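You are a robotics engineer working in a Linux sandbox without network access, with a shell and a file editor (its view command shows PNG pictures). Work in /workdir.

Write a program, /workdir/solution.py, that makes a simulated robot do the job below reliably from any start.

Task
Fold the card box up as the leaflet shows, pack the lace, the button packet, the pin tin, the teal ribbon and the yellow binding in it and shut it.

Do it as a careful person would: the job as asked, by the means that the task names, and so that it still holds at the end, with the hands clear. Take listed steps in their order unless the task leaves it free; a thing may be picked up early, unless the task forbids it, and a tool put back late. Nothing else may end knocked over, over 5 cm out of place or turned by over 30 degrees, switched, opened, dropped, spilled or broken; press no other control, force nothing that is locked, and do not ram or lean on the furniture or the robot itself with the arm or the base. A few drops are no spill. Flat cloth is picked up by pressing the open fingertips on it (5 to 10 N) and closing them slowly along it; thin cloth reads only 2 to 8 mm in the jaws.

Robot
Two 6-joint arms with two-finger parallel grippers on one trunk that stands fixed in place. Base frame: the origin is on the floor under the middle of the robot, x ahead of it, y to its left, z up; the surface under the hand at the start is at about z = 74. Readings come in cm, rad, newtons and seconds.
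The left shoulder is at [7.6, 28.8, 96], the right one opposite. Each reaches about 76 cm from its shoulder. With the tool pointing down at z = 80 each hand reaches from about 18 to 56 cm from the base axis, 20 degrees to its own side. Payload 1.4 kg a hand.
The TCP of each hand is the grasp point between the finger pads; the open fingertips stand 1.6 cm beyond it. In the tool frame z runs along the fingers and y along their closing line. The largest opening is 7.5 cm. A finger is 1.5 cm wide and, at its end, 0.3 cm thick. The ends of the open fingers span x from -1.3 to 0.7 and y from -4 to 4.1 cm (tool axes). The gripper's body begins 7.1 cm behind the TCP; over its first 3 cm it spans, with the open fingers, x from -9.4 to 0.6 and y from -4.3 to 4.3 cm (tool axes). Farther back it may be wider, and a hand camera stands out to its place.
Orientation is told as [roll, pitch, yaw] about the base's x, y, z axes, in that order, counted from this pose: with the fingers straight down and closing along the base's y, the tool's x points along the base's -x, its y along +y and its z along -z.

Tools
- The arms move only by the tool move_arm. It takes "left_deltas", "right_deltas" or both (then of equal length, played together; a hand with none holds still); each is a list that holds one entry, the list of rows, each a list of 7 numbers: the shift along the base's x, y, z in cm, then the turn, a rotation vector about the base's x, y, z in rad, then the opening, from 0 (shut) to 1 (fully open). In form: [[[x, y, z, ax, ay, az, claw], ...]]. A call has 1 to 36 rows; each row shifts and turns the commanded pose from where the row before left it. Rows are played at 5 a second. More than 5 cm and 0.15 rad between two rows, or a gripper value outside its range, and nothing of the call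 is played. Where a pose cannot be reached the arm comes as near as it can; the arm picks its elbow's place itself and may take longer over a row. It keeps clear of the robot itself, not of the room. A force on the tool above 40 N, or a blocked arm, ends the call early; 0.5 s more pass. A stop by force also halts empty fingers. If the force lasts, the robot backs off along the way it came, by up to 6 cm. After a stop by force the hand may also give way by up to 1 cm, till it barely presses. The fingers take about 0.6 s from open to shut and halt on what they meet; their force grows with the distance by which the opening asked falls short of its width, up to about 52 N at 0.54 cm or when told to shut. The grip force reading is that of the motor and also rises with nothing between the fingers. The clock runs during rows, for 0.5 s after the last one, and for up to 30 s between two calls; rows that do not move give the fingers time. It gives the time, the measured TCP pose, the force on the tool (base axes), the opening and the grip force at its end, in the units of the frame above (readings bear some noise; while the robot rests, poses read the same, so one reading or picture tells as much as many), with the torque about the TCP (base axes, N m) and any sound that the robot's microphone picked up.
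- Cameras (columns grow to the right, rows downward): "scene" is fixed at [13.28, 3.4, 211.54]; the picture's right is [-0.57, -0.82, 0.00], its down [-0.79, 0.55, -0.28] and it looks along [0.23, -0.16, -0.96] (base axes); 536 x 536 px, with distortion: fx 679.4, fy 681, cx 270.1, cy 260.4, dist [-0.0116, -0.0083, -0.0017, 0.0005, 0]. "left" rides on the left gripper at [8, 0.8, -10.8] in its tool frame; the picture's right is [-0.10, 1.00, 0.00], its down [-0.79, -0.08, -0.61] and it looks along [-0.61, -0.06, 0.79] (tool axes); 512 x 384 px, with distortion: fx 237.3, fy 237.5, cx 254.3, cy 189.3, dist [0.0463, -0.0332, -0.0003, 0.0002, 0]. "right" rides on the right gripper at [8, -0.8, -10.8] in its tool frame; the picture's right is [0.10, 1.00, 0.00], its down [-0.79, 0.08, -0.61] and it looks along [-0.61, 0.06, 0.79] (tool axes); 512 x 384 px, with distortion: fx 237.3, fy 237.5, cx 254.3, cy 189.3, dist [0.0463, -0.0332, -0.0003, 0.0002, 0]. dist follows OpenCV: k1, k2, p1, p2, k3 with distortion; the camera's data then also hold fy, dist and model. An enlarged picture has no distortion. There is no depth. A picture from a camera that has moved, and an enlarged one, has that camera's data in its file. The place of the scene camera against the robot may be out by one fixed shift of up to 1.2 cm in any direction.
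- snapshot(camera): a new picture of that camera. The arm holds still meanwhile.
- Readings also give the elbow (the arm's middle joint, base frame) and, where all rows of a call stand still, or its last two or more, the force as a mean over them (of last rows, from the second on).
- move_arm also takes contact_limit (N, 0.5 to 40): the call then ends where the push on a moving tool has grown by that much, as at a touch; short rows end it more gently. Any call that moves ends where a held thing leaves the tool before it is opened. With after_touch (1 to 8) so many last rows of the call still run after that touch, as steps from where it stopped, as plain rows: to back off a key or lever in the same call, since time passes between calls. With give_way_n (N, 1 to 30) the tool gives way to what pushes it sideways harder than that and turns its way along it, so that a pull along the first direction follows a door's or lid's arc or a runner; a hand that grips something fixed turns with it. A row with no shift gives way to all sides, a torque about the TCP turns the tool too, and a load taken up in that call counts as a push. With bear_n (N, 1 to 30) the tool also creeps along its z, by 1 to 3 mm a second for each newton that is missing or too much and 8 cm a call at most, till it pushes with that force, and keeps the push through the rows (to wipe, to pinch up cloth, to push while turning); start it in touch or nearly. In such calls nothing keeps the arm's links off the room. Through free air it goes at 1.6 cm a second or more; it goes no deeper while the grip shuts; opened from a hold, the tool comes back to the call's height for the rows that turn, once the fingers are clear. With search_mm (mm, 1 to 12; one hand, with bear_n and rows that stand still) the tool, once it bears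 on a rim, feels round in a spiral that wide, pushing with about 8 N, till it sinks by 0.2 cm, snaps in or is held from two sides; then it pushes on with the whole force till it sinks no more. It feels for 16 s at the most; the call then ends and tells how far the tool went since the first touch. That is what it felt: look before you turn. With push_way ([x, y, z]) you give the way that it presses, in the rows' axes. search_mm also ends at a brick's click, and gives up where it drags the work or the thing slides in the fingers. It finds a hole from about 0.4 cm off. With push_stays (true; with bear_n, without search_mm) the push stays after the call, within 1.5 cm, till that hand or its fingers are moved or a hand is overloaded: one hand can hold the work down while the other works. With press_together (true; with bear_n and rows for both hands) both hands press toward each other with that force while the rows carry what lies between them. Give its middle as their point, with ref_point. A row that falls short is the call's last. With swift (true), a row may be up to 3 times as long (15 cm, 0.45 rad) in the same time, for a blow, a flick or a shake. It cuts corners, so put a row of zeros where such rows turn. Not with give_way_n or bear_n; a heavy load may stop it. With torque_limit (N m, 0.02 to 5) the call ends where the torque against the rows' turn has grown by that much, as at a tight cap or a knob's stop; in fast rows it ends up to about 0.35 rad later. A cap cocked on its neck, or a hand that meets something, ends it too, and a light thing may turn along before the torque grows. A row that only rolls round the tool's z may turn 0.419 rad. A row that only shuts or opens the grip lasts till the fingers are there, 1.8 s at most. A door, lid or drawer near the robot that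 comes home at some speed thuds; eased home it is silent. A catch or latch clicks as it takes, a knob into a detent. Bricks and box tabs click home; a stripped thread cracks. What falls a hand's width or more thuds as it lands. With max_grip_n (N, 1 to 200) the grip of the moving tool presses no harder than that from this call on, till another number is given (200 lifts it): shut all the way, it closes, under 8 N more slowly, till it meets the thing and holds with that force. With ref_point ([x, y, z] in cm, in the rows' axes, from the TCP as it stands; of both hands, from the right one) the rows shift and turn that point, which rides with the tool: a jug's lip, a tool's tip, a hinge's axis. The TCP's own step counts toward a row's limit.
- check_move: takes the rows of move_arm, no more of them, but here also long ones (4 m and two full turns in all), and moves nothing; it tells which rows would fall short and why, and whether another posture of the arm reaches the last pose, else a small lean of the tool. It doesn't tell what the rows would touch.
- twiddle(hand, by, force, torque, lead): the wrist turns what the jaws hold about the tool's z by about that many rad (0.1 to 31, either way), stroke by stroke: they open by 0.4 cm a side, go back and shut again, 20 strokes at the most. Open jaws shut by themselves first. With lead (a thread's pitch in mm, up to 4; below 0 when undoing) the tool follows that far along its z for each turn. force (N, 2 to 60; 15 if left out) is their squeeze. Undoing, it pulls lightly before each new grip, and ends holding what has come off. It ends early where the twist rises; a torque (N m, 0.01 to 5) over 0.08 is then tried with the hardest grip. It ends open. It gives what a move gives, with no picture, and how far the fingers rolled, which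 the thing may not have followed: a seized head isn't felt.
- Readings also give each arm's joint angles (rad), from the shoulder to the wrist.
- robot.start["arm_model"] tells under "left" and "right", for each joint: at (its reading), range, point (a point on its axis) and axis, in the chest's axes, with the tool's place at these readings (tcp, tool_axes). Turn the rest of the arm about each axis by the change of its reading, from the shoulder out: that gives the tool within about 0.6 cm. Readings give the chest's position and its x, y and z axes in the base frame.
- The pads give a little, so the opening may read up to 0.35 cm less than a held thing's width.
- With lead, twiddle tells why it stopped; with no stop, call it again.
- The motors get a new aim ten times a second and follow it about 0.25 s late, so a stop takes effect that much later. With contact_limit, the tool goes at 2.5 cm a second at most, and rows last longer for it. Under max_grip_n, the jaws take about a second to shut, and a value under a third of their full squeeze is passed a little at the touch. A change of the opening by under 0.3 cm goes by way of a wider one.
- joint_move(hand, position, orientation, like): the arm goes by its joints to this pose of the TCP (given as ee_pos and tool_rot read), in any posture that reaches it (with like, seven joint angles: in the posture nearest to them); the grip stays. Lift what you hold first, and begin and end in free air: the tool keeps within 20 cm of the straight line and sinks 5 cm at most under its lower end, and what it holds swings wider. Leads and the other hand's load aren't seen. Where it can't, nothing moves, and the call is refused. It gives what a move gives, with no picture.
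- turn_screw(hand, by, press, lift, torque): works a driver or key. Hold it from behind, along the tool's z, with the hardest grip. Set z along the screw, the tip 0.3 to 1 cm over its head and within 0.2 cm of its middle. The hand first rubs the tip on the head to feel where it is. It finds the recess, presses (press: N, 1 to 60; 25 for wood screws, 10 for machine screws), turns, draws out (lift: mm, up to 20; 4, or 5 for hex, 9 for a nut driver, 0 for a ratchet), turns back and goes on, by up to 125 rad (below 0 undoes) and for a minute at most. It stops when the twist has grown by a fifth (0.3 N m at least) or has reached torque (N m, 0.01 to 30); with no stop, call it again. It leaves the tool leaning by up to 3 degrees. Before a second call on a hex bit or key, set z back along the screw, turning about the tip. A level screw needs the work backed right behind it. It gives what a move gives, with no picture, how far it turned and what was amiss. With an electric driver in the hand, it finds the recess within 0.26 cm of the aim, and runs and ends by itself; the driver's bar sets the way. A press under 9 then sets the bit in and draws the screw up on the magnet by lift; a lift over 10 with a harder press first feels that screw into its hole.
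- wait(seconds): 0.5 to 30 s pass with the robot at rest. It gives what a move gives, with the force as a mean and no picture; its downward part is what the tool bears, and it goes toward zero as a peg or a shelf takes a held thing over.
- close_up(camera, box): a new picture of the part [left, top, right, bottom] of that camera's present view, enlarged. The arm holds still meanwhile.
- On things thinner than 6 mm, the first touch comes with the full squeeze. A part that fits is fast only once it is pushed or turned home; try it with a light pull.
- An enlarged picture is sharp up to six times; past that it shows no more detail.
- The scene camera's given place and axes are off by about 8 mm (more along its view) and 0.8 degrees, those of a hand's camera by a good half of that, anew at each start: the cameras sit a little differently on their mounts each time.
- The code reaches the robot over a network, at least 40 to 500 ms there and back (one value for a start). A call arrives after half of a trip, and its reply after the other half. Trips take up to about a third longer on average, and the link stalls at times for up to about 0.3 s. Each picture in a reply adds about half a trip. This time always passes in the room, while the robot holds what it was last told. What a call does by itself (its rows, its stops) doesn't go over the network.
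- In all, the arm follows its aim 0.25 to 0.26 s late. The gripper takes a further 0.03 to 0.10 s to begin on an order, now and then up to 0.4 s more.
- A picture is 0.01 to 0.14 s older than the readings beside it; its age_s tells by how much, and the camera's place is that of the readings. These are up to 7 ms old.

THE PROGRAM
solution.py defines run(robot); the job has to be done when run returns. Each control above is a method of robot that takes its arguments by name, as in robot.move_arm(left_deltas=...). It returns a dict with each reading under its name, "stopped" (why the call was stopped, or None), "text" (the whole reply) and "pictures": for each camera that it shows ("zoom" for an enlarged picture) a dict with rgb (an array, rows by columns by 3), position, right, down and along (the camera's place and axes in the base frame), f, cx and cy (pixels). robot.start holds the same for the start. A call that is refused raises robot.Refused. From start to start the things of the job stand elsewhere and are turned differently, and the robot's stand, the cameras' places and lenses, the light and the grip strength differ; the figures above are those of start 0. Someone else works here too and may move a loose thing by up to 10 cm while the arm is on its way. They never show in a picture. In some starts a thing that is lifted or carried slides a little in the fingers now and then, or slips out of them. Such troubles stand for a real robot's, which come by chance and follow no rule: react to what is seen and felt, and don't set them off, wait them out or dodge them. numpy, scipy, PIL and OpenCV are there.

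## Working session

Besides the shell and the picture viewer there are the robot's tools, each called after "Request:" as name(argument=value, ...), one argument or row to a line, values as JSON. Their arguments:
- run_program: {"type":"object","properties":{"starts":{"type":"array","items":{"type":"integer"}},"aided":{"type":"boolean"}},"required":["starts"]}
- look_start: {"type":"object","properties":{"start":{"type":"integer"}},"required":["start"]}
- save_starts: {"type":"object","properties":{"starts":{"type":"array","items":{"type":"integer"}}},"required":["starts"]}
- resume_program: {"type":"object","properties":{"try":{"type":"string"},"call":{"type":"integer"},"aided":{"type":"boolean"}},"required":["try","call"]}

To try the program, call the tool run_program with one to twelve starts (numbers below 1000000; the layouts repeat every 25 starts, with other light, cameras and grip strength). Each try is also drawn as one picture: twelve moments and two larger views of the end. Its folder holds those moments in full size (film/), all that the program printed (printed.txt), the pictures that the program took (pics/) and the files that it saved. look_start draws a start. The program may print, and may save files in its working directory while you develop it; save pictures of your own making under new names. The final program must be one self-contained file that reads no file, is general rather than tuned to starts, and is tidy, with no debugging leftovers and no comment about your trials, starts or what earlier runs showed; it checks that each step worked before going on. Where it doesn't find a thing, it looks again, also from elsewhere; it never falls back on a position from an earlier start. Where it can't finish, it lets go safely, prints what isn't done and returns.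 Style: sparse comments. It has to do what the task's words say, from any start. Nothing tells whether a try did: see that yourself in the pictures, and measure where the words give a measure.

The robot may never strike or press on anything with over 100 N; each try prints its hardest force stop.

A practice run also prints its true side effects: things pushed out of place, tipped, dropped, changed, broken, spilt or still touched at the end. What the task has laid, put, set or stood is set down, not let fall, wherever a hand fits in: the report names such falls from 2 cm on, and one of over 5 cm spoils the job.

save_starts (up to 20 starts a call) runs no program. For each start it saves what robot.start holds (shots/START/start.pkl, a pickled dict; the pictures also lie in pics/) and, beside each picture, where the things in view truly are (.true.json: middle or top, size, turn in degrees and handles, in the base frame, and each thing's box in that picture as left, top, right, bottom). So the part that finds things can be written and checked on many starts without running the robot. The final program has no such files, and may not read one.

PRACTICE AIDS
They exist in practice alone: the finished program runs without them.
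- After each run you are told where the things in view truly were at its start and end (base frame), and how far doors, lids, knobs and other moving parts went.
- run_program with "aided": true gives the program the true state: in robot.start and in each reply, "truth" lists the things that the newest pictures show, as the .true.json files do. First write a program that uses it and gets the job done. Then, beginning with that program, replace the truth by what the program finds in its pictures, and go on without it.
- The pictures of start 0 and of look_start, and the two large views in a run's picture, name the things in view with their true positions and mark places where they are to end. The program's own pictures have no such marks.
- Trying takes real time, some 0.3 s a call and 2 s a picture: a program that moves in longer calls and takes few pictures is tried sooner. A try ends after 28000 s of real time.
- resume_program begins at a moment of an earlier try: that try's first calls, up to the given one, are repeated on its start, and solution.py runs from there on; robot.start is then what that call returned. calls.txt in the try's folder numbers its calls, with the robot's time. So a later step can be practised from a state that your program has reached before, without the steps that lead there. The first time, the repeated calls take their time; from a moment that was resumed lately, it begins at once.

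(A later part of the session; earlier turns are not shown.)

Request:
run_program(
  starts=[8,9,10,11,14,15,16,17,18,19],
  aided=true,
)

```text
start 8: the program ran to its end; ended at 1709 s after 1019 calls; force stops 0; side effects: none; picture: runs/097_start8/film.png
truly, at the start (base frame, cm): card box middle [51.1, 7.8, 74.1], turned 7.0 degrees; lace middle [51.8, 53.5, 74.9], turned -110.0 degrees; card box inside top [51.1, 8.0, 74.3], turned 7.0 degrees; button packet middle [64.3, 50.9, 74.9], turned -59.0 degrees; pin tin middle [44.9, -18.5, 74.9], turned 89.0 degrees; teal ribbon middle [62.5, -16.9, 74.9], turned -15.0 degrees; yellow binding middle [56.0, -24.5, 74.9], turned 96.0 degrees; card box left lid wing middle [38.0, 27.3, 74.1], turned to 0.0 degrees (shut 90.0, open 0.0); card box lid flap middle [47.3, 37.8, 74.1], turned to 0.0 degrees (shut 90.0, open 0.0); card box lid middle [48.5, 28.3, 74.1], turned to 0.0 degrees (shut 90.0, open 0.0); card box left back ear middle [38.4, 16.8, 74.1], turned to 0.0 degrees (shut 90.0, open 0.0)
truly, at the end (base frame, cm): card box middle [39.9, -10.1, 74.1], turned 12.0 degrees; lace middle [36.2, -13.7, 75.2], turned -168.0 degrees; card box inside top [39.9, -10.0, 74.3], turned 12.0 degrees; button packet middle [39.4, -6.4, 75.2], turned -78.0 degrees; pin tin middle [44.8, -11.8, 75.2], turned 15.0 degrees; teal ribbon middle [34.1, -8.0, 75.2], turned -14.0 degrees; yellow binding middle [55.6, -46.6, 74.9], turned 71.0 degrees; card box lid flap middle [34.1, 16.6, 83.7], turned to 50.2 degrees (shut 90.0, open 0.0); card box right lid wing middle [44.5, 10.6, 80.8], turned to 84.3 degrees (shut 90.0, open 0.0); card box wall top middle [41.6, -17.8, 79.0], turned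 to 78.9 degrees (shut 90.0, open 0.0); card box inner wall middle [41.5, -17.4, 76.7], turned to 100.1 degrees (shut 90.0, open 0.0); card box front wall middle [41.7, -18.1, 76.6], turned to 89.5 degrees (shut 90.0, open 0.0); card box right front ear middle [47.6, -16.5, 76.5], turned to 89.6 degrees (shut 90.0, open 0.0); card box lid middle [35.7, 9.1, 79.0], turned to -2.9 degrees (shut 90.0, open 0.0); card box left front ear middle [35.5, -19.1, 76.6], turned to 89.6 degrees (shut 90.0, open 0.0); card box right side middle [48.8, -8.2, 76.6], turned to 91.3 degrees (shut 90.0, open 0.0)
truly, parts that move: card box left lid wing turns from 90 (shut) to 0 (open) degrees: 0 at the start, 0 to 164.7 on the way, 83.9 at the end; card box lid flap turns from 90 (shut) to 0 (open) degrees: 0 at the start, -20.9 to 109.8 on the way, 50.2 at the end; card box lid turns from 90 (shut) to 0 (open) degrees: 0 at the start, -4.2 to 20.3 on the way, -2.9 at the end; card box left back ear turns from 90 (shut) to 0 (open) degrees: 0 at the start, -36.2 to 165.7 on the way, 87.5 at the end; card box back wall turns from 90 (shut) to 0 (open) degrees: -0 at the start, -1.4 to 35.5 on the way, 24.7 at the end; card box right lid wing turns from 90 (shut) to 0 (open) degrees: 0 at the start, 0 to 162.3 on the way, 84.3 at the end; card box right back ear turns from 90 (shut) to 0 (open) degrees: 0 at the start, -14.1 to 169.7 on the way, 89.7 at the end; card box left side turns from 90 (shut) to 0 (open) degrees: 0 at the start, -0.4 to 149.3 on the way, 88.7 at the end
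Not done: the yellow binding is not found

start 9: the program crashed; ended at 1203 s after 627 calls; force stops 1, the hardest at 40 N; side effects: trim box on the floor; picture: runs/097_start9/film.png
truly, at the start (base frame, cm): card box middle [45.8, -10.4, 74.1], turned -22.0 degrees; lace middle [43.8, 27.6, 74.9], turned 79.0 degrees; card box inside top [45.8, -10.3, 74.3], turned -22.0 degrees; button packet middle [56.3, 34.0, 74.9], turned -146.0 degrees; pin tin middle [53.2, -45.4, 74.9], turned 106.0 degrees; teal ribbon middle [40.0, -42.0, 74.9], turned -115.0 degrees; yellow binding middle [70.1, -27.9, 74.9], turned -177.0 degrees; card box left front ear middle [31.0, -15.9, 74.1], turned to -0.0 degrees (shut 90.0, open 0.0); card box left side middle [35.1, -6.0, 74.1], turned to 0.0 degrees (shut 90.0, open 0.0); card box front wall middle [41.7, -20.2, 74.1], turned to -0.0 degrees (shut 90.0, open 0.0); card box wall top middle [40.7, -22.7, 74.1], turned to -0.0 degrees (shut 90.0, open 0.0); card box inner wall middle [39.7, -25.2, 74.1], turned to 0.0 degrees (shut 90.0, open 0.0); card box left back ear middle [39.1, 3.7, 74.1], turned to 0.0 degrees (shut 90.0, open 0.0); card box right front ear middle [52.4, -24.8, 74.1], turned to -0.0 degrees (shut 90.0, open 0.0); card box back wall middle [49.8, -0.7, 74.1], turned to -0.0 degrees (shut 90.0, open 0.0); card box right side middle [56.5, -14.8, 74.1], turned to 0.0 degrees (shut 90.0, open 0.0)
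truly, at the end (base frame, cm): card box middle [30.2, 0.0, 3.4], turned -149.0 degrees; lace middle [40.2, 32.6, 74.9], turned 5.0 degrees; card box inside top [30.3, -0.2, 3.5], turned -149.0 degrees; button packet middle [56.3, 34.0, 74.9], turned -146.0 degrees; pin tin middle [53.2, -45.4, 74.9], turned 106.0 degrees; teal ribbon middle [40.0, -42.0, 74.9], turned -115.0 degrees; yellow binding middle [70.1, -27.9, 74.9], turned -177.0 degrees
truly, parts that move: card box left front ear turns from 90 (shut) to 0 (open) degrees: -0 at the start, -30.3 to 160.2 on the way, 76.1 at the end; card box left side turns from 90 (shut) to 0 (open) degrees: 0 at the start, -0.3 to 147.6 on the way, 86.1 at the end; card box front wall turns from 90 (shut) to 0 (open) degrees: -0 at the start, -0 to 90.7 on the way, 25 at the end; card box wall top turns from 90 (shut) to 0 (open) degrees: -0 at the start, -3.7 to 98.4 on the way, -3.7 at the end; card box inner wall turns from 90 (shut) to 0 (open) degrees: 0 at the start, 0 to 113.3 on the way, 113.3 at the end; card box left back ear turns from 90 (shut) to 0 (open) degrees: 0 at the start, -30.3 to 169.1 on the way, 88.8 at the end; card box right front ear turns from 90 (shut) to 0 (open) degrees: -0 at the start, -37.6 to 159.1 on the way, 82.8 at the end; card box back wall turns from 90 (shut) to 0 (open) degrees: -0 at the start, -1.3 to 22.9 on the way, 6.3 at the end
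Traceback (most recent call last):
  File "solution.py", line 1952, in run
    work(place)
    ~~~~^^^^^^^
  File "solution.py", line 1943, in work
    place.look(expected, loose)
    ~~~~~~~~~~^^^^^^^^^^^^^^^^^
  File "solution.py", line 924, in look
    views = self.pictures(variant)
  File "solution.py", line 909, in pictures
    poses = {rig.right: self.vantage(rig.right, None, variant)}
                        ~~~~~~~~~~~~^^^^^^^^^^^^^^^^^^^^^^^^^^
  File "solution.py", line 903, in vantage
    return sorted(options, key=lambda o: -o[0])[min(6 * variant, len(options) - 1)][1]
           ~~~~~~~~~~~~~~~~~~~~~~~~~~~~~~~~~~~~^^^^^^^^^^^^^^^^^^^^^^^^^^^^^^^^^^^^
IndexError: list index out of range

start 10: the program ran to its end; ended at 1645 s after 838 calls; force stops 0; side effects: none; picture: runs/097_start10/film.png
truly, at the start (base frame, cm): card box middle [49.8, -11.9, 74.1], turned 23.0 degrees; lace middle [63.7, 28.9, 74.9], turned -169.0 degrees; card box inside top [49.8, -11.7, 74.3], turned 23.0 degrees; button packet middle [46.7, 31.2, 74.9], turned -133.0 degrees; pin tin middle [58.3, -38.9, 74.9], turned 112.0 degrees; teal ribbon middle [73.6, -36.0, 74.9], turned 39.0 degrees; yellow binding middle [47.4, -37.4, 74.9], turned -171.0 degrees; card box left lid wing middle [31.9, 3.2, 74.1], turned to 0.0 degrees (shut 90.0, open 0.0); card box lid middle [41.8, 7.1, 74.1], turned to -0.0 degrees (shut 90.0, open 0.0); card box lid flap middle [38.0, 15.9, 74.1], turned to 0.0 degrees (shut 90.0, open 0.0); card box left back ear middle [35.1, -6.7, 74.1], turned to 0.0 degrees (shut 90.0, open 0.0); card box back wall middle [45.7, -2.1, 74.1], turned to -0.0 degrees (shut 90.0, open 0.0); card box right lid wing middle [51.3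, 11.5, 74.1], turned to 0.0 degrees (shut 90.0, open 0.0); card box right back ear middle [56.3, 2.3, 74.1], turned to 0.0 degrees (shut 90.0, open 0.0); card box left side middle [39.2, -16.4, 74.1], turned to 0.0 degrees (shut 90.0, open 0.0); card box right side middle [60.5, -7.3, 74.1], turned to 0.0 degrees (shut 90.0, open 0.0)
truly, at the end (base frame, cm): card box middle [40.2, -7.5, 74.1], turned 15.0 degrees; card box inside top [40.1, -7.3, 74.3], turned 15.0 degrees; card box wall top middle [42.3, -15.1, 79.0], turned to 80.9 degrees (shut 90.0, open 0.0); card box back wall middle [38.0, 0.5, 76.6], turned to 87.4 degrees (shut 90.0, open 0.0); card box left front ear middle [36.2, -16.7, 76.6], turned to 89.6 degrees (shut 90.0, open 0.0); card box lid flap middle [42.0, -14.3, 76.9], turned to 86.8 degrees (shut 90.0, open 0.0); card box front wall middle [42.3, -15.4, 76.6], turned to 89.5 degrees (shut 90.0, open 0.0); card box inner wall middle [42.2, -14.7, 76.7], turned to 98.1 degrees (shut 90.0, open 0.0); card box left back ear middle [31.9, -1.6, 76.6], turned to 89.4 degrees (shut 90.0, open 0.0); card box lid middle [40.0, -6.8, 78.9], turned to 92.8 degrees (shut 90.0, open 0.0); card box left lid wing middle [31.6, -9.4, 77.1], turned to 87.8 degrees (shut 90.0, open 0.0); card box left side middle [31.3, -9.9, 76.6], turned to 89.8 degrees (shut 90.0, open 0.0); card box right lid wing middle [48.5, -4.8, 77.1], turned to 87.7 degrees (shut 90.0, open 0.0); card box right side middle [49.0, -5.1, 76.6], turned to 89.2 degrees (shut 90.0, open 0.0)
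truly, parts that move: card box left lid wing turns from 90 (shut) to 0 (open) degrees: 0 at the start, 0 to 165 on the way, 87.8 at the end; card box lid turns from 90 (shut) to 0 (open) degrees: -0 at the start, -1.7 to 92.8 on the way, 92.8 at the end; card box lid flap turns from 90 (shut) to 0 (open) degrees: 0 at the start, -18.9 to 109.7 on the way, 86.8 at the end; card box left back ear turns from 90 (shut) to 0 (open) degrees: 0 at the start, -43.7 to 162.8 on the way, 89.4 at the end; card box back wall turns from 90 (shut) to 0 (open) degrees: -0 at the start, -1.5 to 90.5 on the way, 87.4 at the end; card box right lid wing turns from 90 (shut) to 0 (open) degrees: 0 at the start, 0 to 162 on the way, 87.7 at the end; card box right back ear turns from 90 (shut) to 0 (open) degrees: 0 at the start, -12 to 167.7 on the way, 89.6 at the end; card box left side turns from 90 (shut) to 0 (open) degrees: 0 at the start, -1.2 to 151.3 on the way, 89.8 at the end

start 11: the program crashed; ended at 1165 s after 622 calls; force stops 0; side effects: trim box on the floor; picture: runs/097_start11/film.png
truly, at the start (base frame, cm): card box middle [42.6, -3.2, 74.1], turned -12.0 degrees; lace middle [34.0, 29.6, 74.9], turned 5.0 degrees; card box inside top [42.6, -3.0, 74.3], turned -12.0 degrees; button packet middle [60.7, 33.1, 74.9], turned 170.0 degrees; pin tin middle [45.1, -41.3, 74.9], turned -178.0 degrees; teal ribbon middle [64.5, -31.7, 74.9], turned -36.0 degrees; yellow binding middle [58.2, -18.4, 74.9], turned -37.0 degrees; card box left back ear middle [33.4, 9.5, 74.1], turned to 0.0 degrees (shut 90.0, open 0.0); card box left lid wing middle [36.5, 19.5, 74.1], turned to 0.0 degrees (shut 90.0, open 0.0); card box left side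 middle [31.3, -0.8, 74.1], turned to 0.0 degrees (shut 90.0, open 0.0); card box back wall middle [44.7, 7.2, 74.1], turned to -0.0 degrees (shut 90.0, open 0.0); card box lid middle [46.8, 17.0, 74.1], turned to 0.0 degrees (shut 90.0, open 0.0); card box left front ear middle [29.1, -11.3, 74.1], turned to -0.0 degrees (shut 90.0, open 0.0); card box inner wall middle [39.3, -18.9, 74.1], turned to 0.0 degrees (shut 90.0, open 0.0); card box wall top middle [39.9, -16.2, 74.1], turned to -0.0 degrees (shut 90.0, open 0.0); card box front wall middle [40.4, -13.5, 74.1], turned to -0.0 degrees (shut 90.0, open 0.0)
truly, at the end (base frame, cm): lace middle [34.5, 36.0, 74.9], turned 13.0 degrees; button packet middle [60.7, 33.1, 74.9], turned 170.0 degrees; pin tin middle [45.1, -41.3, 74.9], turned -178.0 degrees; teal ribbon middle [64.5, -31.7, 74.9], turned -36.0 degrees; yellow binding middle [54.0, -34.0, 74.9], turned -54.0 degrees
truly, parts that move: card box left back ear turns from 90 (shut) to 0 (open) degrees: 0 at the start, -21.3 to 165.6 on the way, 87.4 at the end; card box left lid wing turns from 90 (shut) to 0 (open) degrees: 0 at the start, 0 to 1.4 on the way, 1.1 at the end; card box left side turns from 90 (shut) to 0 (open) degrees: 0 at the start, 0 to 152 on the way, 85.5 at the end; card box back wall turns from 90 (shut) to 0 (open) degrees: -0 at the start, -1.4 to 21.5 on the way, 6.4 at the end; card box lid turns from 90 (shut) to 0 (open) degrees: 0 at the start, -0.4 to 0 on the way, -0.4 at the end; card box left front ear turns from 90 (shut) to 0 (open) degrees: -0 at the start, -44.3 to 162 on the way, 86.1 at the end; card box inner wall turns from 90 (shut) to 0 (open) degrees: 0 at the start, 0 to 118.3 on the way, 89.2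 at the end; card box wall top turns from 90 (shut) to 0 (open) degrees: -0 at the start, -0.5 to 98.4 on the way, 5.8 at the end
Traceback (most recent call last):
  File "solution.py", line 1952, in run
    work(place)
    ~~~~^^^^^^^
  File "solution.py", line 1943, in work
    place.look(expected, loose)
    ~~~~~~~~~~^^^^^^^^^^^^^^^^^
  File "solution.py", line 924, in look
    views = self.pictures(variant)
  File "solution.py", line 909, in pictures
    poses = {rig.right: self.vantage(rig.right, None, variant)}
                        ~~~~~~~~~~~~^^^^^^^^^^^^^^^^^^^^^^^^^^
  File "solution.py", line 903, in vantage
    return sorted(options, key=lambda o: -o[0])[min(6 * variant, len(options) - 1)][1]
           ~~~~~~~~~~~~~~~~~~~~~~~~~~~~~~~~~~~~^^^^^^^^^^^^^^^^^^^^^^^^^^^^^^^^^^^^
IndexError: list index out of range

start 14: the program ran to its end; ended at 1828 s after 1050 calls; force stops 0; side effects: none; picture: runs/097_start14/film.png
truly, at the start (base frame, cm): card box middle [40.1, -4.6, 74.1], turned 10.0 degrees; lace middle [35.9, 34.5, 74.9], turned 166.0 degrees; card box inside top [40.1, -4.4, 74.3], turned 10.0 degrees; button packet middle [62.3, 33.9, 74.9], turned -16.0 degrees; pin tin middle [60.5, -25.9, 74.9], turned -12.0 degrees; teal ribbon middle [42.0, -30.7, 74.9], turned 151.0 degrees; yellow binding middle [49.5, -43.3, 74.9], turned 73.0 degrees; card box left back ear middle [26.9, 3.7, 74.1], turned to 0.0 degrees (shut 90.0, open 0.0); card box left lid wing middle [26.0, 14.1, 74.1], turned to 0.0 degrees (shut 90.0, open 0.0); card box back wall middle [38.2, 5.8, 74.1], turned to -0.0 degrees (shut 90.0, open 0.0); card box left side middle [28.7, -6.6, 74.1], turned to 0.0 degrees (shut 90.0, open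 0.0); card box lid middle [36.4, 15.7, 74.1], turned to 0.0 degrees (shut 90.0, open 0.0); card box left front ear middle [30.6, -17.2, 74.1], turned to -0.0 degrees (shut 90.0, open 0.0); card box front wall middle [42.0, -15.0, 74.1], turned to -0.0 degrees (shut 90.0, open 0.0); card box wall top middle [42.5, -17.7, 74.1], turned to -0.0 degrees (shut 90.0, open 0.0); card box lid flap middle [34.7, 25.2, 74.1], turned to 0.0 degrees (shut 90.0, open 0.0)
truly, at the end (base frame, cm): card box middle [39.0, -8.4, 74.1], turned 12.0 degrees; lace middle [35.0, -11.8, 75.2], turned -168.0 degrees; card box inside top [39.0, -8.2, 74.3], turned 12.0 degrees; button packet middle [38.1, -3.8, 75.2], turned -81.0 degrees; pin tin middle [43.6, -9.9, 75.2], turned -8.0 degrees; teal ribbon middle [32.8, -5.4, 75.2], turned 171.0 degrees; yellow binding middle [43.2, -3.8, 75.2], turned 103.0 degrees; card box lid flap middle [35.2, 8.9, 91.7], turned to 82.7 degrees (shut 90.0, open 0.0); card box left lid wing middle [27.0, 3.5, 85.0], turned to 76.7 degrees (shut 90.0, open 0.0); card box lid middle [35.6, 6.8, 83.9], turned to 23.0 degrees (shut 90.0, open 0.0); card box wall top middle [40.7, -16.0, 79.0], turned to 80.5 degrees (shut 90.0, open 0.0); card box left front ear middle [34.6, -17.4, 76.6], turned to 89.6 degrees (shut 90.0, open 0.0); card box front wall middle [40.8, -16.4, 76.6], turned to 89.5 degrees (shut 90.0, open 0.0); card box inner wall middle [40.6, -15.7, 76.7], turned to 98.5 degrees (shut 90.0, open 0.0); card box right lid wing middle [44.6, 7.3, 85.0], turned to 84.1 degrees (shut 90.0, open 0.0); card box left side middle [30.0, -10.4, 76.6], turned to 88.7 degrees (shut 90.0, open 0.0)
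truly, parts that move: card box left back ear turns from 90 (shut) to 0 (open) degrees: 0 at the start, -56.9 to 172 on the way, 96 at the end; card box left lid wing turns from 90 (shut) to 0 (open) degrees: 0 at the start, 0 to 165.2 on the way, 76.7 at the end; card box back wall turns from 90 (shut) to 0 (open) degrees: -0 at the start, -1.5 to 90.6 on the way, 38.4 at the end; card box left side turns from 90 (shut) to 0 (open) degrees: 0 at the start, -0.1 to 155.3 on the way, 88.7 at the end; card box lid turns from 90 (shut) to 0 (open) degrees: 0 at the start, -1.7 to 50.5 on the way, 23 at the end; card box left front ear turns from 90 (shut) to 0 (open) degrees: -0 at the start, -56.9 to 156.4 on the way, 89.6 at the end; card box front wall turns from 90 (shut) to 0 (open) degrees: -0 at the start, -0 to 90.7 on the way, 89.5 at the end; card box wall top turns from 90 (shut) to 0 (open) degrees: -0 at the start, -0 to 97.6 on the way, 80.5 at the end
Not done: shut lid does not succeed

start 15: the program ran to its end; ended at 1353 s after 756 calls; force stops 0; side effects: none; picture: runs/097_start15/film.png
truly, at the start (base frame, cm): card box middle [46.5, -19.2, 74.1], turned -4.0 degrees; lace middle [47.1, 41.0, 74.9], turned -78.0 degrees; card box inside top [46.5, -19.0, 74.3], turned -4.0 degrees; button packet middle [40.2, 21.8, 74.9], turned -125.0 degrees; pin tin middle [54.1, -46.4, 74.9], turned -77.0 degrees; teal ribbon middle [39.2, -42.4, 74.9], turned 58.0 degrees; yellow binding middle [48.6, -56.6, 74.9], turned 16.0 degrees; card box left front ear middle [34.3, -29.1, 74.1], turned to -0.0 degrees (shut 90.0, open 0.0); card box inner wall middle [45.4, -35.1, 74.1], turned to 0.0 degrees (shut 90.0, open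 0.0); card box lid flap middle [48.5, 11.0, 74.1], turned to 0.0 degrees (shut 90.0, open 0.0); card box wall top middle [45.6, -32.5, 74.1], turned to -0.0 degrees (shut 90.0, open 0.0); card box left lid wing middle [37.4, 2.4, 74.1], turned to 0.0 degrees (shut 90.0, open 0.0); card box front wall middle [45.8, -29.7, 74.1], turned to -0.0 degrees (shut 90.0, open 0.0)
truly, at the end (base frame, cm): card box middle [40.4, -8.4, 74.1], turned 12.0 degrees; card box inside top [40.4, -8.3, 74.3], turned 12.0 degrees; card box wall top middle [42.1, -16.1, 79.0], turned to 80.6 degrees (shut 90.0, open 0.0); card box left front ear middle [36.0, -17.4, 76.6], turned to 89.6 degrees (shut 90.0, open 0.0); card box lid flap middle [41.9, -15.3, 77.0], turned to 87.6 degrees (shut 90.0, open 0.0); card box front wall middle [42.2, -16.4, 76.6], turned to 89.5 degrees (shut 90.0, open 0.0); card box inner wall middle [42.0, -15.7, 76.7], turned to 98.5 degrees (shut 90.0, open 0.0); card box lid middle [40.3, -7.8, 78.9], turned to 92.2 degrees (shut 90.0, open 0.0); card box left lid wing middle [31.8, -10.0, 77.1], turned to 87.7 degrees (shut 90.0, open 0.0); card box left side middle [31.4, -10.4, 76.6], turned to 89.3 degrees (shut 90.0, open 0.0); card box back wall middle [38.6, -0.4, 76.6], turned to 87.9 degrees (shut 90.0, open 0.0); card box left back ear middle [32.4, -2.2, 76.6], turned to 90.0 degrees (shut 90.0, open 0.0); card box right lid wing middle [48.9, -6.2, 77.1], turned to 87.7 degrees (shut 90.0, open 0.0); card box right side middle [49.4, -6.5, 76.6], turned to 89.2 degrees (shut 90.0, open 0.0); leaflet middle [75.7, -21.1, 87.3], turned -98.0 degrees
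truly, parts that move: card box left front ear turns from 90 (shut) to 0 (open) degrees: -0 at the start, -39.2 to 158.7 on the way, 89.6 at the end; card box inner wall turns from 90 (shut) to 0 (open) degrees: 0 at the start, 0 to 108.7 on the way, 98.5 at the end; card box lid flap turns from 90 (shut) to 0 (open) degrees: 0 at the start, -18.8 to 121.2 on the way, 87.6 at the end; card box wall top turns from 90 (shut) to 0 (open) degrees: -0 at the start, -0 to 97.3 on the way, 80.6 at the end; card box left lid wing turns from 90 (shut) to 0 (open) degrees: 0 at the start, 0 to 163.7 on the way, 87.7 at the end; card box front wall turns from 90 (shut) to 0 (open) degrees: -0 at the start, -0 to 91.6 on the way, 89.5 at the end; card box left side turns from 90 (shut) to 0 (open) degrees: 0 at the start, -1 to 150 on the way, 89.3 at the end; card box right front ear turns from 90 (shut) to 0 (open) degrees: -0 at the start, -28.1 to 163.6 on the way, 89.6 at the end

start 16: the program ran to its end; ended at 2231 s after 1223 calls; force stops 1, the hardest at 40 N; side effects: none; picture: runs/097_start16/film.png
truly, at the start (base frame, cm): card box middle [43.3, -2.4, 74.1], turned -22.0 degrees; lace middle [41.5, 36.8, 74.9], turned 18.0 degrees; card box inside top [43.3, -2.3, 74.3], turned -22.0 degrees; button packet middle [54.8, 33.7, 74.9], turned -90.0 degrees; pin tin middle [51.2, -27.0, 74.9], turned -145.0 degrees; teal ribbon middle [65.9, -18.4, 74.9], turned -84.0 degrees; yellow binding middle [39.3, -32.0, 74.9], turned -55.0 degrees; card box left back ear middle [36.5, 11.7, 74.1], turned to 0.0 degrees (shut 90.0, open 0.0); card box left lid wing middle [41.4, 21.0, 74.1], turned to 0.0 degrees (shut 90.0, open 0.0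); card box left side middle [32.5, 1.9, 74.1], turned to 0.0 degrees (shut 90.0, open 0.0); card box back wall middle [47.2, 7.4, 74.1], turned to -0.0 degrees (shut 90.0, open 0.0); card box lid middle [51.0, 16.7, 74.1], turned to 0.0 degrees (shut 90.0, open 0.0); card box left front ear middle [28.5, -8.0, 74.1], turned to -0.0 degrees (shut 90.0, open 0.0); card box lid flap middle [54.6, 25.6, 74.1], turned to 0.0 degrees (shut 90.0, open 0.0); card box front wall middle [39.3, -12.2, 74.1], turned to -0.0 degrees (shut 90.0, open 0.0); card box right back ear middle [57.9, 3.0, 74.1], turned to 0.0 degrees (shut 90.0, open 0.0)
truly, at the end (base frame, cm): card box middle [40.2, 3.9, 74.4], turned 177.0 degrees; lace middle [41.5, 36.8, 74.9], turned 18.0 degrees; card box inside top [40.1, 3.8, 74.5], turned 177.0 degrees; button packet middle [50.7, 38.9, 74.9], turned -169.0 degrees; pin tin middle [56.5, -32.6, 74.9], turned -152.0 degrees; teal ribbon middle [65.9, -18.4, 74.9], turned -84.0 degrees; yellow binding middle [43.0, -38.4, 74.9], turned -71.0 degrees; card box right front ear middle [34.0, 12.8, 76.8], turned to 77.2 degrees (shut 90.0, open 0.0); card box right side middle [30.8, 4.5, 76.8], turned to 84.4 degrees (shut 90.0, open 0.0); card box inner wall middle [40.8, 17.2, 78.5], turned to 53.8 degrees (shut 90.0, open 0.0); card box wall top middle [40.8, 16.9, 76.0], turned to 15.4 degrees (shut 90.0, open 0.0); card box right back ear middle [33.1, -3.5, 77.2], turned to 89.7 degrees (shut 90.0, open 0.0); card box front wall middle [40.7, 14.4, 75.0], turned to 21.5 degrees (shut 90.0, open 0.0); card box left front ear middle [46.9, 11.8, 76.6], turned to 83.6 degrees (shut 90.0, open 0.0); card box left side middle [49.4, 3.5, 76.8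], turned to 88.7 degrees (shut 90.0, open 0.0); card box lid flap middle [38.6, -26.2, 74.2], turned to 0.2 degrees (shut 90.0, open 0.0)
truly, parts that move: card box left back ear turns from 90 (shut) to 0 (open) degrees: 0 at the start, -60.3 to 170.2 on the way, 90.4 at the end; card box left lid wing turns from 90 (shut) to 0 (open) degrees: 0 at the start, 0 to 1.4 on the way, 1.4 at the end; card box left side turns from 90 (shut) to 0 (open) degrees: 0 at the start, 0 to 156.4 on the way, 88.7 at the end; card box back wall turns from 90 (shut) to 0 (open) degrees: -0 at the start, -126 to 26.6 on the way, -6.8 at the end; card box lid turns from 90 (shut) to 0 (open) degrees: 0 at the start, -0.1 to 15.8 on the way, 5.3 at the end; card box left front ear turns from 90 (shut) to 0 (open) degrees: -0 at the start, -60.3 to 159.7 on the way, 83.6 at the end; card box lid flap turns from 90 (shut) to 0 (open) degrees: 0 at the start, -0.1 to 0.3 on the way, 0.2 at the end; card box front wall turns from 90 (shut) to 0 (open) degrees: -0 at the start, -0 to 91.8 on the way, 21.5 at the end
Not done: fold_ear far back ear does not succeed

start 17: the program ran to its end; ended at 1719 s after 817 calls; force stops 0; side effects: none; picture: runs/097_start17/film.png
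truly, at the start (base frame, cm): card box middle [33.5, -6.4, 74.1], turned 29.0 degrees; lace middle [33.7, 31.6, 74.9], turned 45.0 degrees; card box inside top [33.4, -6.2, 74.3], turned 29.0 degrees; button packet middle [23.2, 41.3, 74.9], turned 172.0 degrees; pin tin middle [34.5, -43.2, 74.9], turned 170.0 degrees; teal ribbon middle [50.7, -29.8, 74.9], turned 164.0 degrees; yellow binding middle [28.6, -35.2, 74.9], turned 50.0 degrees; card box back wall middle [28.4, 2.9, 74.1], turned to -0.0 degrees (shut 90.0, open 0.0); card box inner wall middle [41.1, -20.4, 74.1], turned to -0.0 degrees (shut 90.0, open 0.0); card box wall top middle [39.8, -18.1, 74.1], turned to -0.0 degrees (shut 90.0, open 0.0); card box lid middle [23.6, 11.7, 74.1], turned to -0.0 degrees (shut 90.0, open 0.0); card box front wall middle [38.5, -15.7, 74.1], turned to -0.0 degrees (shut 90.0, open 0.0); card box left front ear middle [28.5, -21.3, 74.1], turned to -0.0 degrees (shut 90.0, open 0.0); card box left back ear middle [18.3, -2.7, 74.1], turned to 0.0 degrees (shut 90.0, open 0.0); card box right back ear middle [38.5, 8.4, 74.1], turned to 0.0 degrees (shut 90.0, open 0.0); card box left lid wing middle [14.2, 6.9, 74.1], turned to 0.0 degrees (shut 90.0, open 0.0)
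truly, at the end (base frame, cm): card box middle [39.7, -8.1, 74.1], turned 12.0 degrees; lace middle [36.3, -11.6, 75.2], turned 10.0 degrees; card box inside top [39.7, -7.9, 74.3], turned 12.0 degrees; button packet middle [23.2, 41.3, 74.9], turned 172.0 degrees; yellow binding middle [28.6, -35.2, 74.9], turned 50.0 degrees; card box wall top middle [41.3, -15.8, 79.0], turned to 80.3 degrees (shut 90.0, open 0.0); card box front wall middle [41.3, -16.1, 76.6], turned to 89.5 degrees (shut 90.0, open 0.0); card box inner wall middle [41.2, -15.4, 76.7], turned to 98.7 degrees (shut 90.0, open 0.0); card box left side middle [30.7, -9.9, 76.6], turned to 89.6 degrees (shut 90.0, open 0.0); card box right side middle [48.7, -6.2, 76.6], turned to 88.7 degrees (shut 90.0, open 0.0); card box left back ear middle [31.8, -1.6, 76.6], turned to 87.9 degrees (shut 90.0, open 0.0); card box right back ear middle [44.5, 0.9, 76.6], turned to 89.9 degrees (shut 90.0, open 0.0); card box back wall middle [37.7, 1.9, 75.5], turned to 33.1 degrees (shut 90.0, open 0.0); card box lid flap middle [34.7, 16.5, 87.0], turned to 55.5 degrees (shut 90.0, open 0.0); card box left lid wing middle [27.4, 7.7, 82.6], turned to 84.8 degrees (shut 90.0, open 0.0); card box lid middle [36.0, 10.2, 80.9], turned to -0.3 degrees (shut 90.0, open 0.0)
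truly, parts that move: card box back wall turns from 90 (shut) to 0 (open) degrees: -0 at the start, -1.5 to 90.5 on the way, 33.1 at the end; card box inner wall turns from 90 (shut) to 0 (open) degrees: -0 at the start, -0 to 108.1 on the way, 98.7 at the end; card box wall top turns from 90 (shut) to 0 (open) degrees: -0 at the start, -0 to 98.3 on the way, 80.3 at the end; card box lid turns from 90 (shut) to 0 (open) degrees: -0 at the start, -11 to 19.2 on the way, -0.3 at the end; card box front wall turns from 90 (shut) to 0 (open) degrees: -0 at the start, -0 to 90.8 on the way, 89.5 at the end; card box left front ear turns from 90 (shut) to 0 (open) degrees: -0 at the start, -46.1 to 156.6 on the way, 89.6 at the end; card box left back ear turns from 90 (shut) to 0 (open) degrees: 0 at the start, -46 to 162.5 on the way, 87.9 at the end; card box right back ear turns from 90 (shut) to 0 (open) degrees: 0 at the start, -13.6 to 167.5 on the way, 89.9 at the end
Not done: pack button packet does not succeed

start 18: the program ran to its end; ended at 1640 s after 936 calls; force stops 0; side effects: none; picture: runs/097_start18/film.png
truly, at the start (base frame, cm): card box middle [46.3, -6.9, 74.1], turned 25.0 degrees; lace middle [45.1, 38.0, 74.9], turned 41.0 degrees; card box inside top [46.3, -6.8, 74.3], turned 25.0 degrees; button packet middle [55.5, 38.1, 74.9], turned 107.0 degrees; pin tin middle [57.8, -28.9, 74.9], turned -31.0 degrees; teal ribbon middle [70.9, -30.5, 74.9], turned 124.0 degrees; yellow binding middle [38.1, -33.3, 74.9], turned 146.0 degrees; card box lid middle [37.6, 11.8, 74.1], turned to 0.0 degrees (shut 90.0, open 0.0); card box lid flap middle [33.6, 20.5, 74.1], turned to 0.0 degrees (shut 90.0, open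 0.0); card box right lid wing middle [47.1, 16.5, 74.1], turned to 0.0 degrees (shut 90.0, open 0.0); card box left lid wing middle [27.9, 7.6, 74.1], turned to 0.0 degrees (shut 90.0, open 0.0); card box back wall middle [41.9, 2.6, 74.1], turned to -0.0 degrees (shut 90.0, open 0.0); card box right back ear middle [52.4, 7.5, 74.1], turned to 0.0 degrees (shut 90.0, open 0.0); card box left back ear middle [31.4, -2.3, 74.1], turned to 0.0 degrees (shut 90.0, open 0.0); card box right side middle [56.8, -2.1, 74.1], turned to 0.0 degrees (shut 90.0, open 0.0); card box left side middle [35.8, -11.8, 74.1], turned to 0.0 degrees (shut 90.0, open 0.0)
truly, at the end (base frame, cm): card box middle [39.4, -9.6, 74.1], turned 10.0 degrees; card box wall top middle [40.8, -17.3, 79.0], turned to 79.2 degrees (shut 90.0, open 0.0); card box left front ear middle [34.7, -18.4, 76.6], turned to 89.6 degrees (shut 90.0, open 0.0); card box lid flap middle [40.7, -16.5, 77.2], turned to 87.5 degrees (shut 90.0, open 0.0); card box front wall middle [40.9, -17.6, 76.6], turned to 89.5 degrees (shut 90.0, open 0.0); card box inner wall middle [40.7, -16.9, 76.7], turned to 99.8 degrees (shut 90.0, open 0.0); card box lid middle [39.3, -8.9, 79.0], turned to 92.0 degrees (shut 90.0, open 0.0); card box left lid wing middle [30.7, -10.8, 77.2], turned to 87.7 degrees (shut 90.0, open 0.0); card box left side middle [30.4, -11.2, 76.6], turned to 89.6 degrees (shut 90.0, open 0.0); card box back wall middle [37.9, -1.4, 76.6], turned to 87.3 degrees (shut 90.0, open 0.0); card box left back ear middle [31.6, -3.0, 76.6], turned to 89.4 degrees (shut 90.0, open 0.0); card box right back ear middle [44.3, -0.7, 76.6], turned to 89.4 degrees (shut 90.0, open 0.0); card box right lid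 wing middle [47.9, -7.6, 77.2], turned to 87.6 degrees (shut 90.0, open 0.0); card box right side middle [48.4, -7.9, 76.6], turned to 89.1 degrees (shut 90.0, open 0.0); leaflet middle [75.8, 8.1, 87.3], turned -78.0 degrees
truly, parts that move: card box lid turns from 90 (shut) to 0 (open) degrees: 0 at the start, -1.8 to 92 on the way, 92 at the end; card box lid flap turns from 90 (shut) to 0 (open) degrees: 0 at the start, -19.2 to 113.8 on the way, 87.5 at the end; card box right lid wing turns from 90 (shut) to 0 (open) degrees: 0 at the start, 0 to 161.5 on the way, 87.6 at the end; card box left lid wing turns from 90 (shut) to 0 (open) degrees: 0 at the start, 0 to 164.5 on the way, 87.7 at the end; card box back wall turns from 90 (shut) to 0 (open) degrees: -0 at the start, -1 to 90.5 on the way, 87.3 at the end; card box right back ear turns from 90 (shut) to 0 (open) degrees: 0 at the start, -29.6 to 169.4 on the way, 89.4 at the end; card box left back ear turns from 90 (shut) to 0 (open) degrees: 0 at the start, -48.6 to 168.4 on the way, 89.4 at the end; card box right side turns from 90 (shut) to 0 (open) degrees: 0 at the start, 0 to 147.6 on the way, 89.1 at the end

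start 19: the program ran to its end; ended at 1717 s after 806 calls; force stops 0; side effects: none; picture: runs/097_start19/film.png
truly, at the start (base frame, cm): card box middle [52.6, -19.3, 74.1], turned -19.0 degrees; lace middle [52.9, 23.4, 74.9], turned 62.0 degrees; card box inside top [52.7, -19.2, 74.3], turned -19.0 degrees; button packet middle [68.8, 23.3, 74.9], turned 103.0 degrees; pin tin middle [71.1, -26.8, 74.9], turned 170.0 degrees; teal ribbon middle [39.3, -40.9, 74.9], turned 177.0 degrees; yellow binding middle [64.1, -45.7, 74.9], turned -142.0 degrees; card box inner wall middle [47.5, -34.5, 74.1], turned to 0.0 degrees (shut 90.0, open 0.0); card box wall top middle [48.4, -32.0, 74.1], turned to -0.0 degrees (shut 90.0, open 0.0); card box left front ear middle [38.3, -25.8, 74.1], turned to -0.0 degrees (shut 90.0, open 0.0); card box front wall middle [49.3, -29.4, 74.1], turned to -0.0 degrees (shut 90.0, open 0.0)
truly, at the end (base frame, cm): card box middle [40.8, -8.8, 74.1], turned 15.0 degrees; lace middle [37.3, -12.8, 75.2], turned 10.0 degrees; card box wall top middle [42.9, -16.4, 79.0], turned to 80.5 degrees (shut 90.0, open 0.0); card box back wall middle [38.7, -0.8, 76.6], turned to 87.4 degrees (shut 90.0, open 0.0); card box lid flap middle [42.7, -15.6, 77.0], turned to 87.0 degrees (shut 90.0, open 0.0); card box front wall middle [43.0, -16.7, 76.6], turned to 89.5 degrees (shut 90.0, open 0.0); card box inner wall middle [42.8, -16.0, 76.7], turned to 98.5 degrees (shut 90.0, open 0.0); card box lid middle [40.7, -8.1, 79.0], turned to 92.6 degrees (shut 90.0, open 0.0); card box left lid wing middle [32.3, -10.7, 77.1], turned to 87.7 degrees (shut 90.0, open 0.0); card box left side middle [32.0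, -11.2, 76.6], turned to 89.2 degrees (shut 90.0, open 0.0); card box right side middle [49.7, -6.4, 76.6], turned to 89.2 degrees (shut 90.0, open 0.0)
truly, parts that move: card box inner wall turns from 90 (shut) to 0 (open) degrees: 0 at the start, 0 to 107.7 on the way, 98.5 at the end; card box wall top turns from 90 (shut) to 0 (open) degrees: -0 at the start, -0 to 94 on the way, 80.5 at the end; card box left front ear turns from 90 (shut) to 0 (open) degrees: -0 at the start, -42.8 to 161.4 on the way, 89.6 at the end; card box front wall turns from 90 (shut) to 0 (open) degrees: -0 at the start, -0 to 91.2 on the way, 89.5 at the end; card box right front ear turns from 90 (shut) to 0 (open) degrees: -0 at the start, -26.1 to 156.6 on the way, 89.6 at the end; card box left side turns from 90 (shut) to 0 (open) degrees: 0 at the start, -0.8 to 151 on the way, 89.2 at the end; card box right side turns from 90 (shut) to 0 (open) degrees: 0 at the start, 0 to 146.2 on the way, 89.2 at the end; card box left back ear turns from 90 (shut) to 0 (open) degrees: 0 at the start, -42.7 to 169.5 on the way, 89.5 at the end
```

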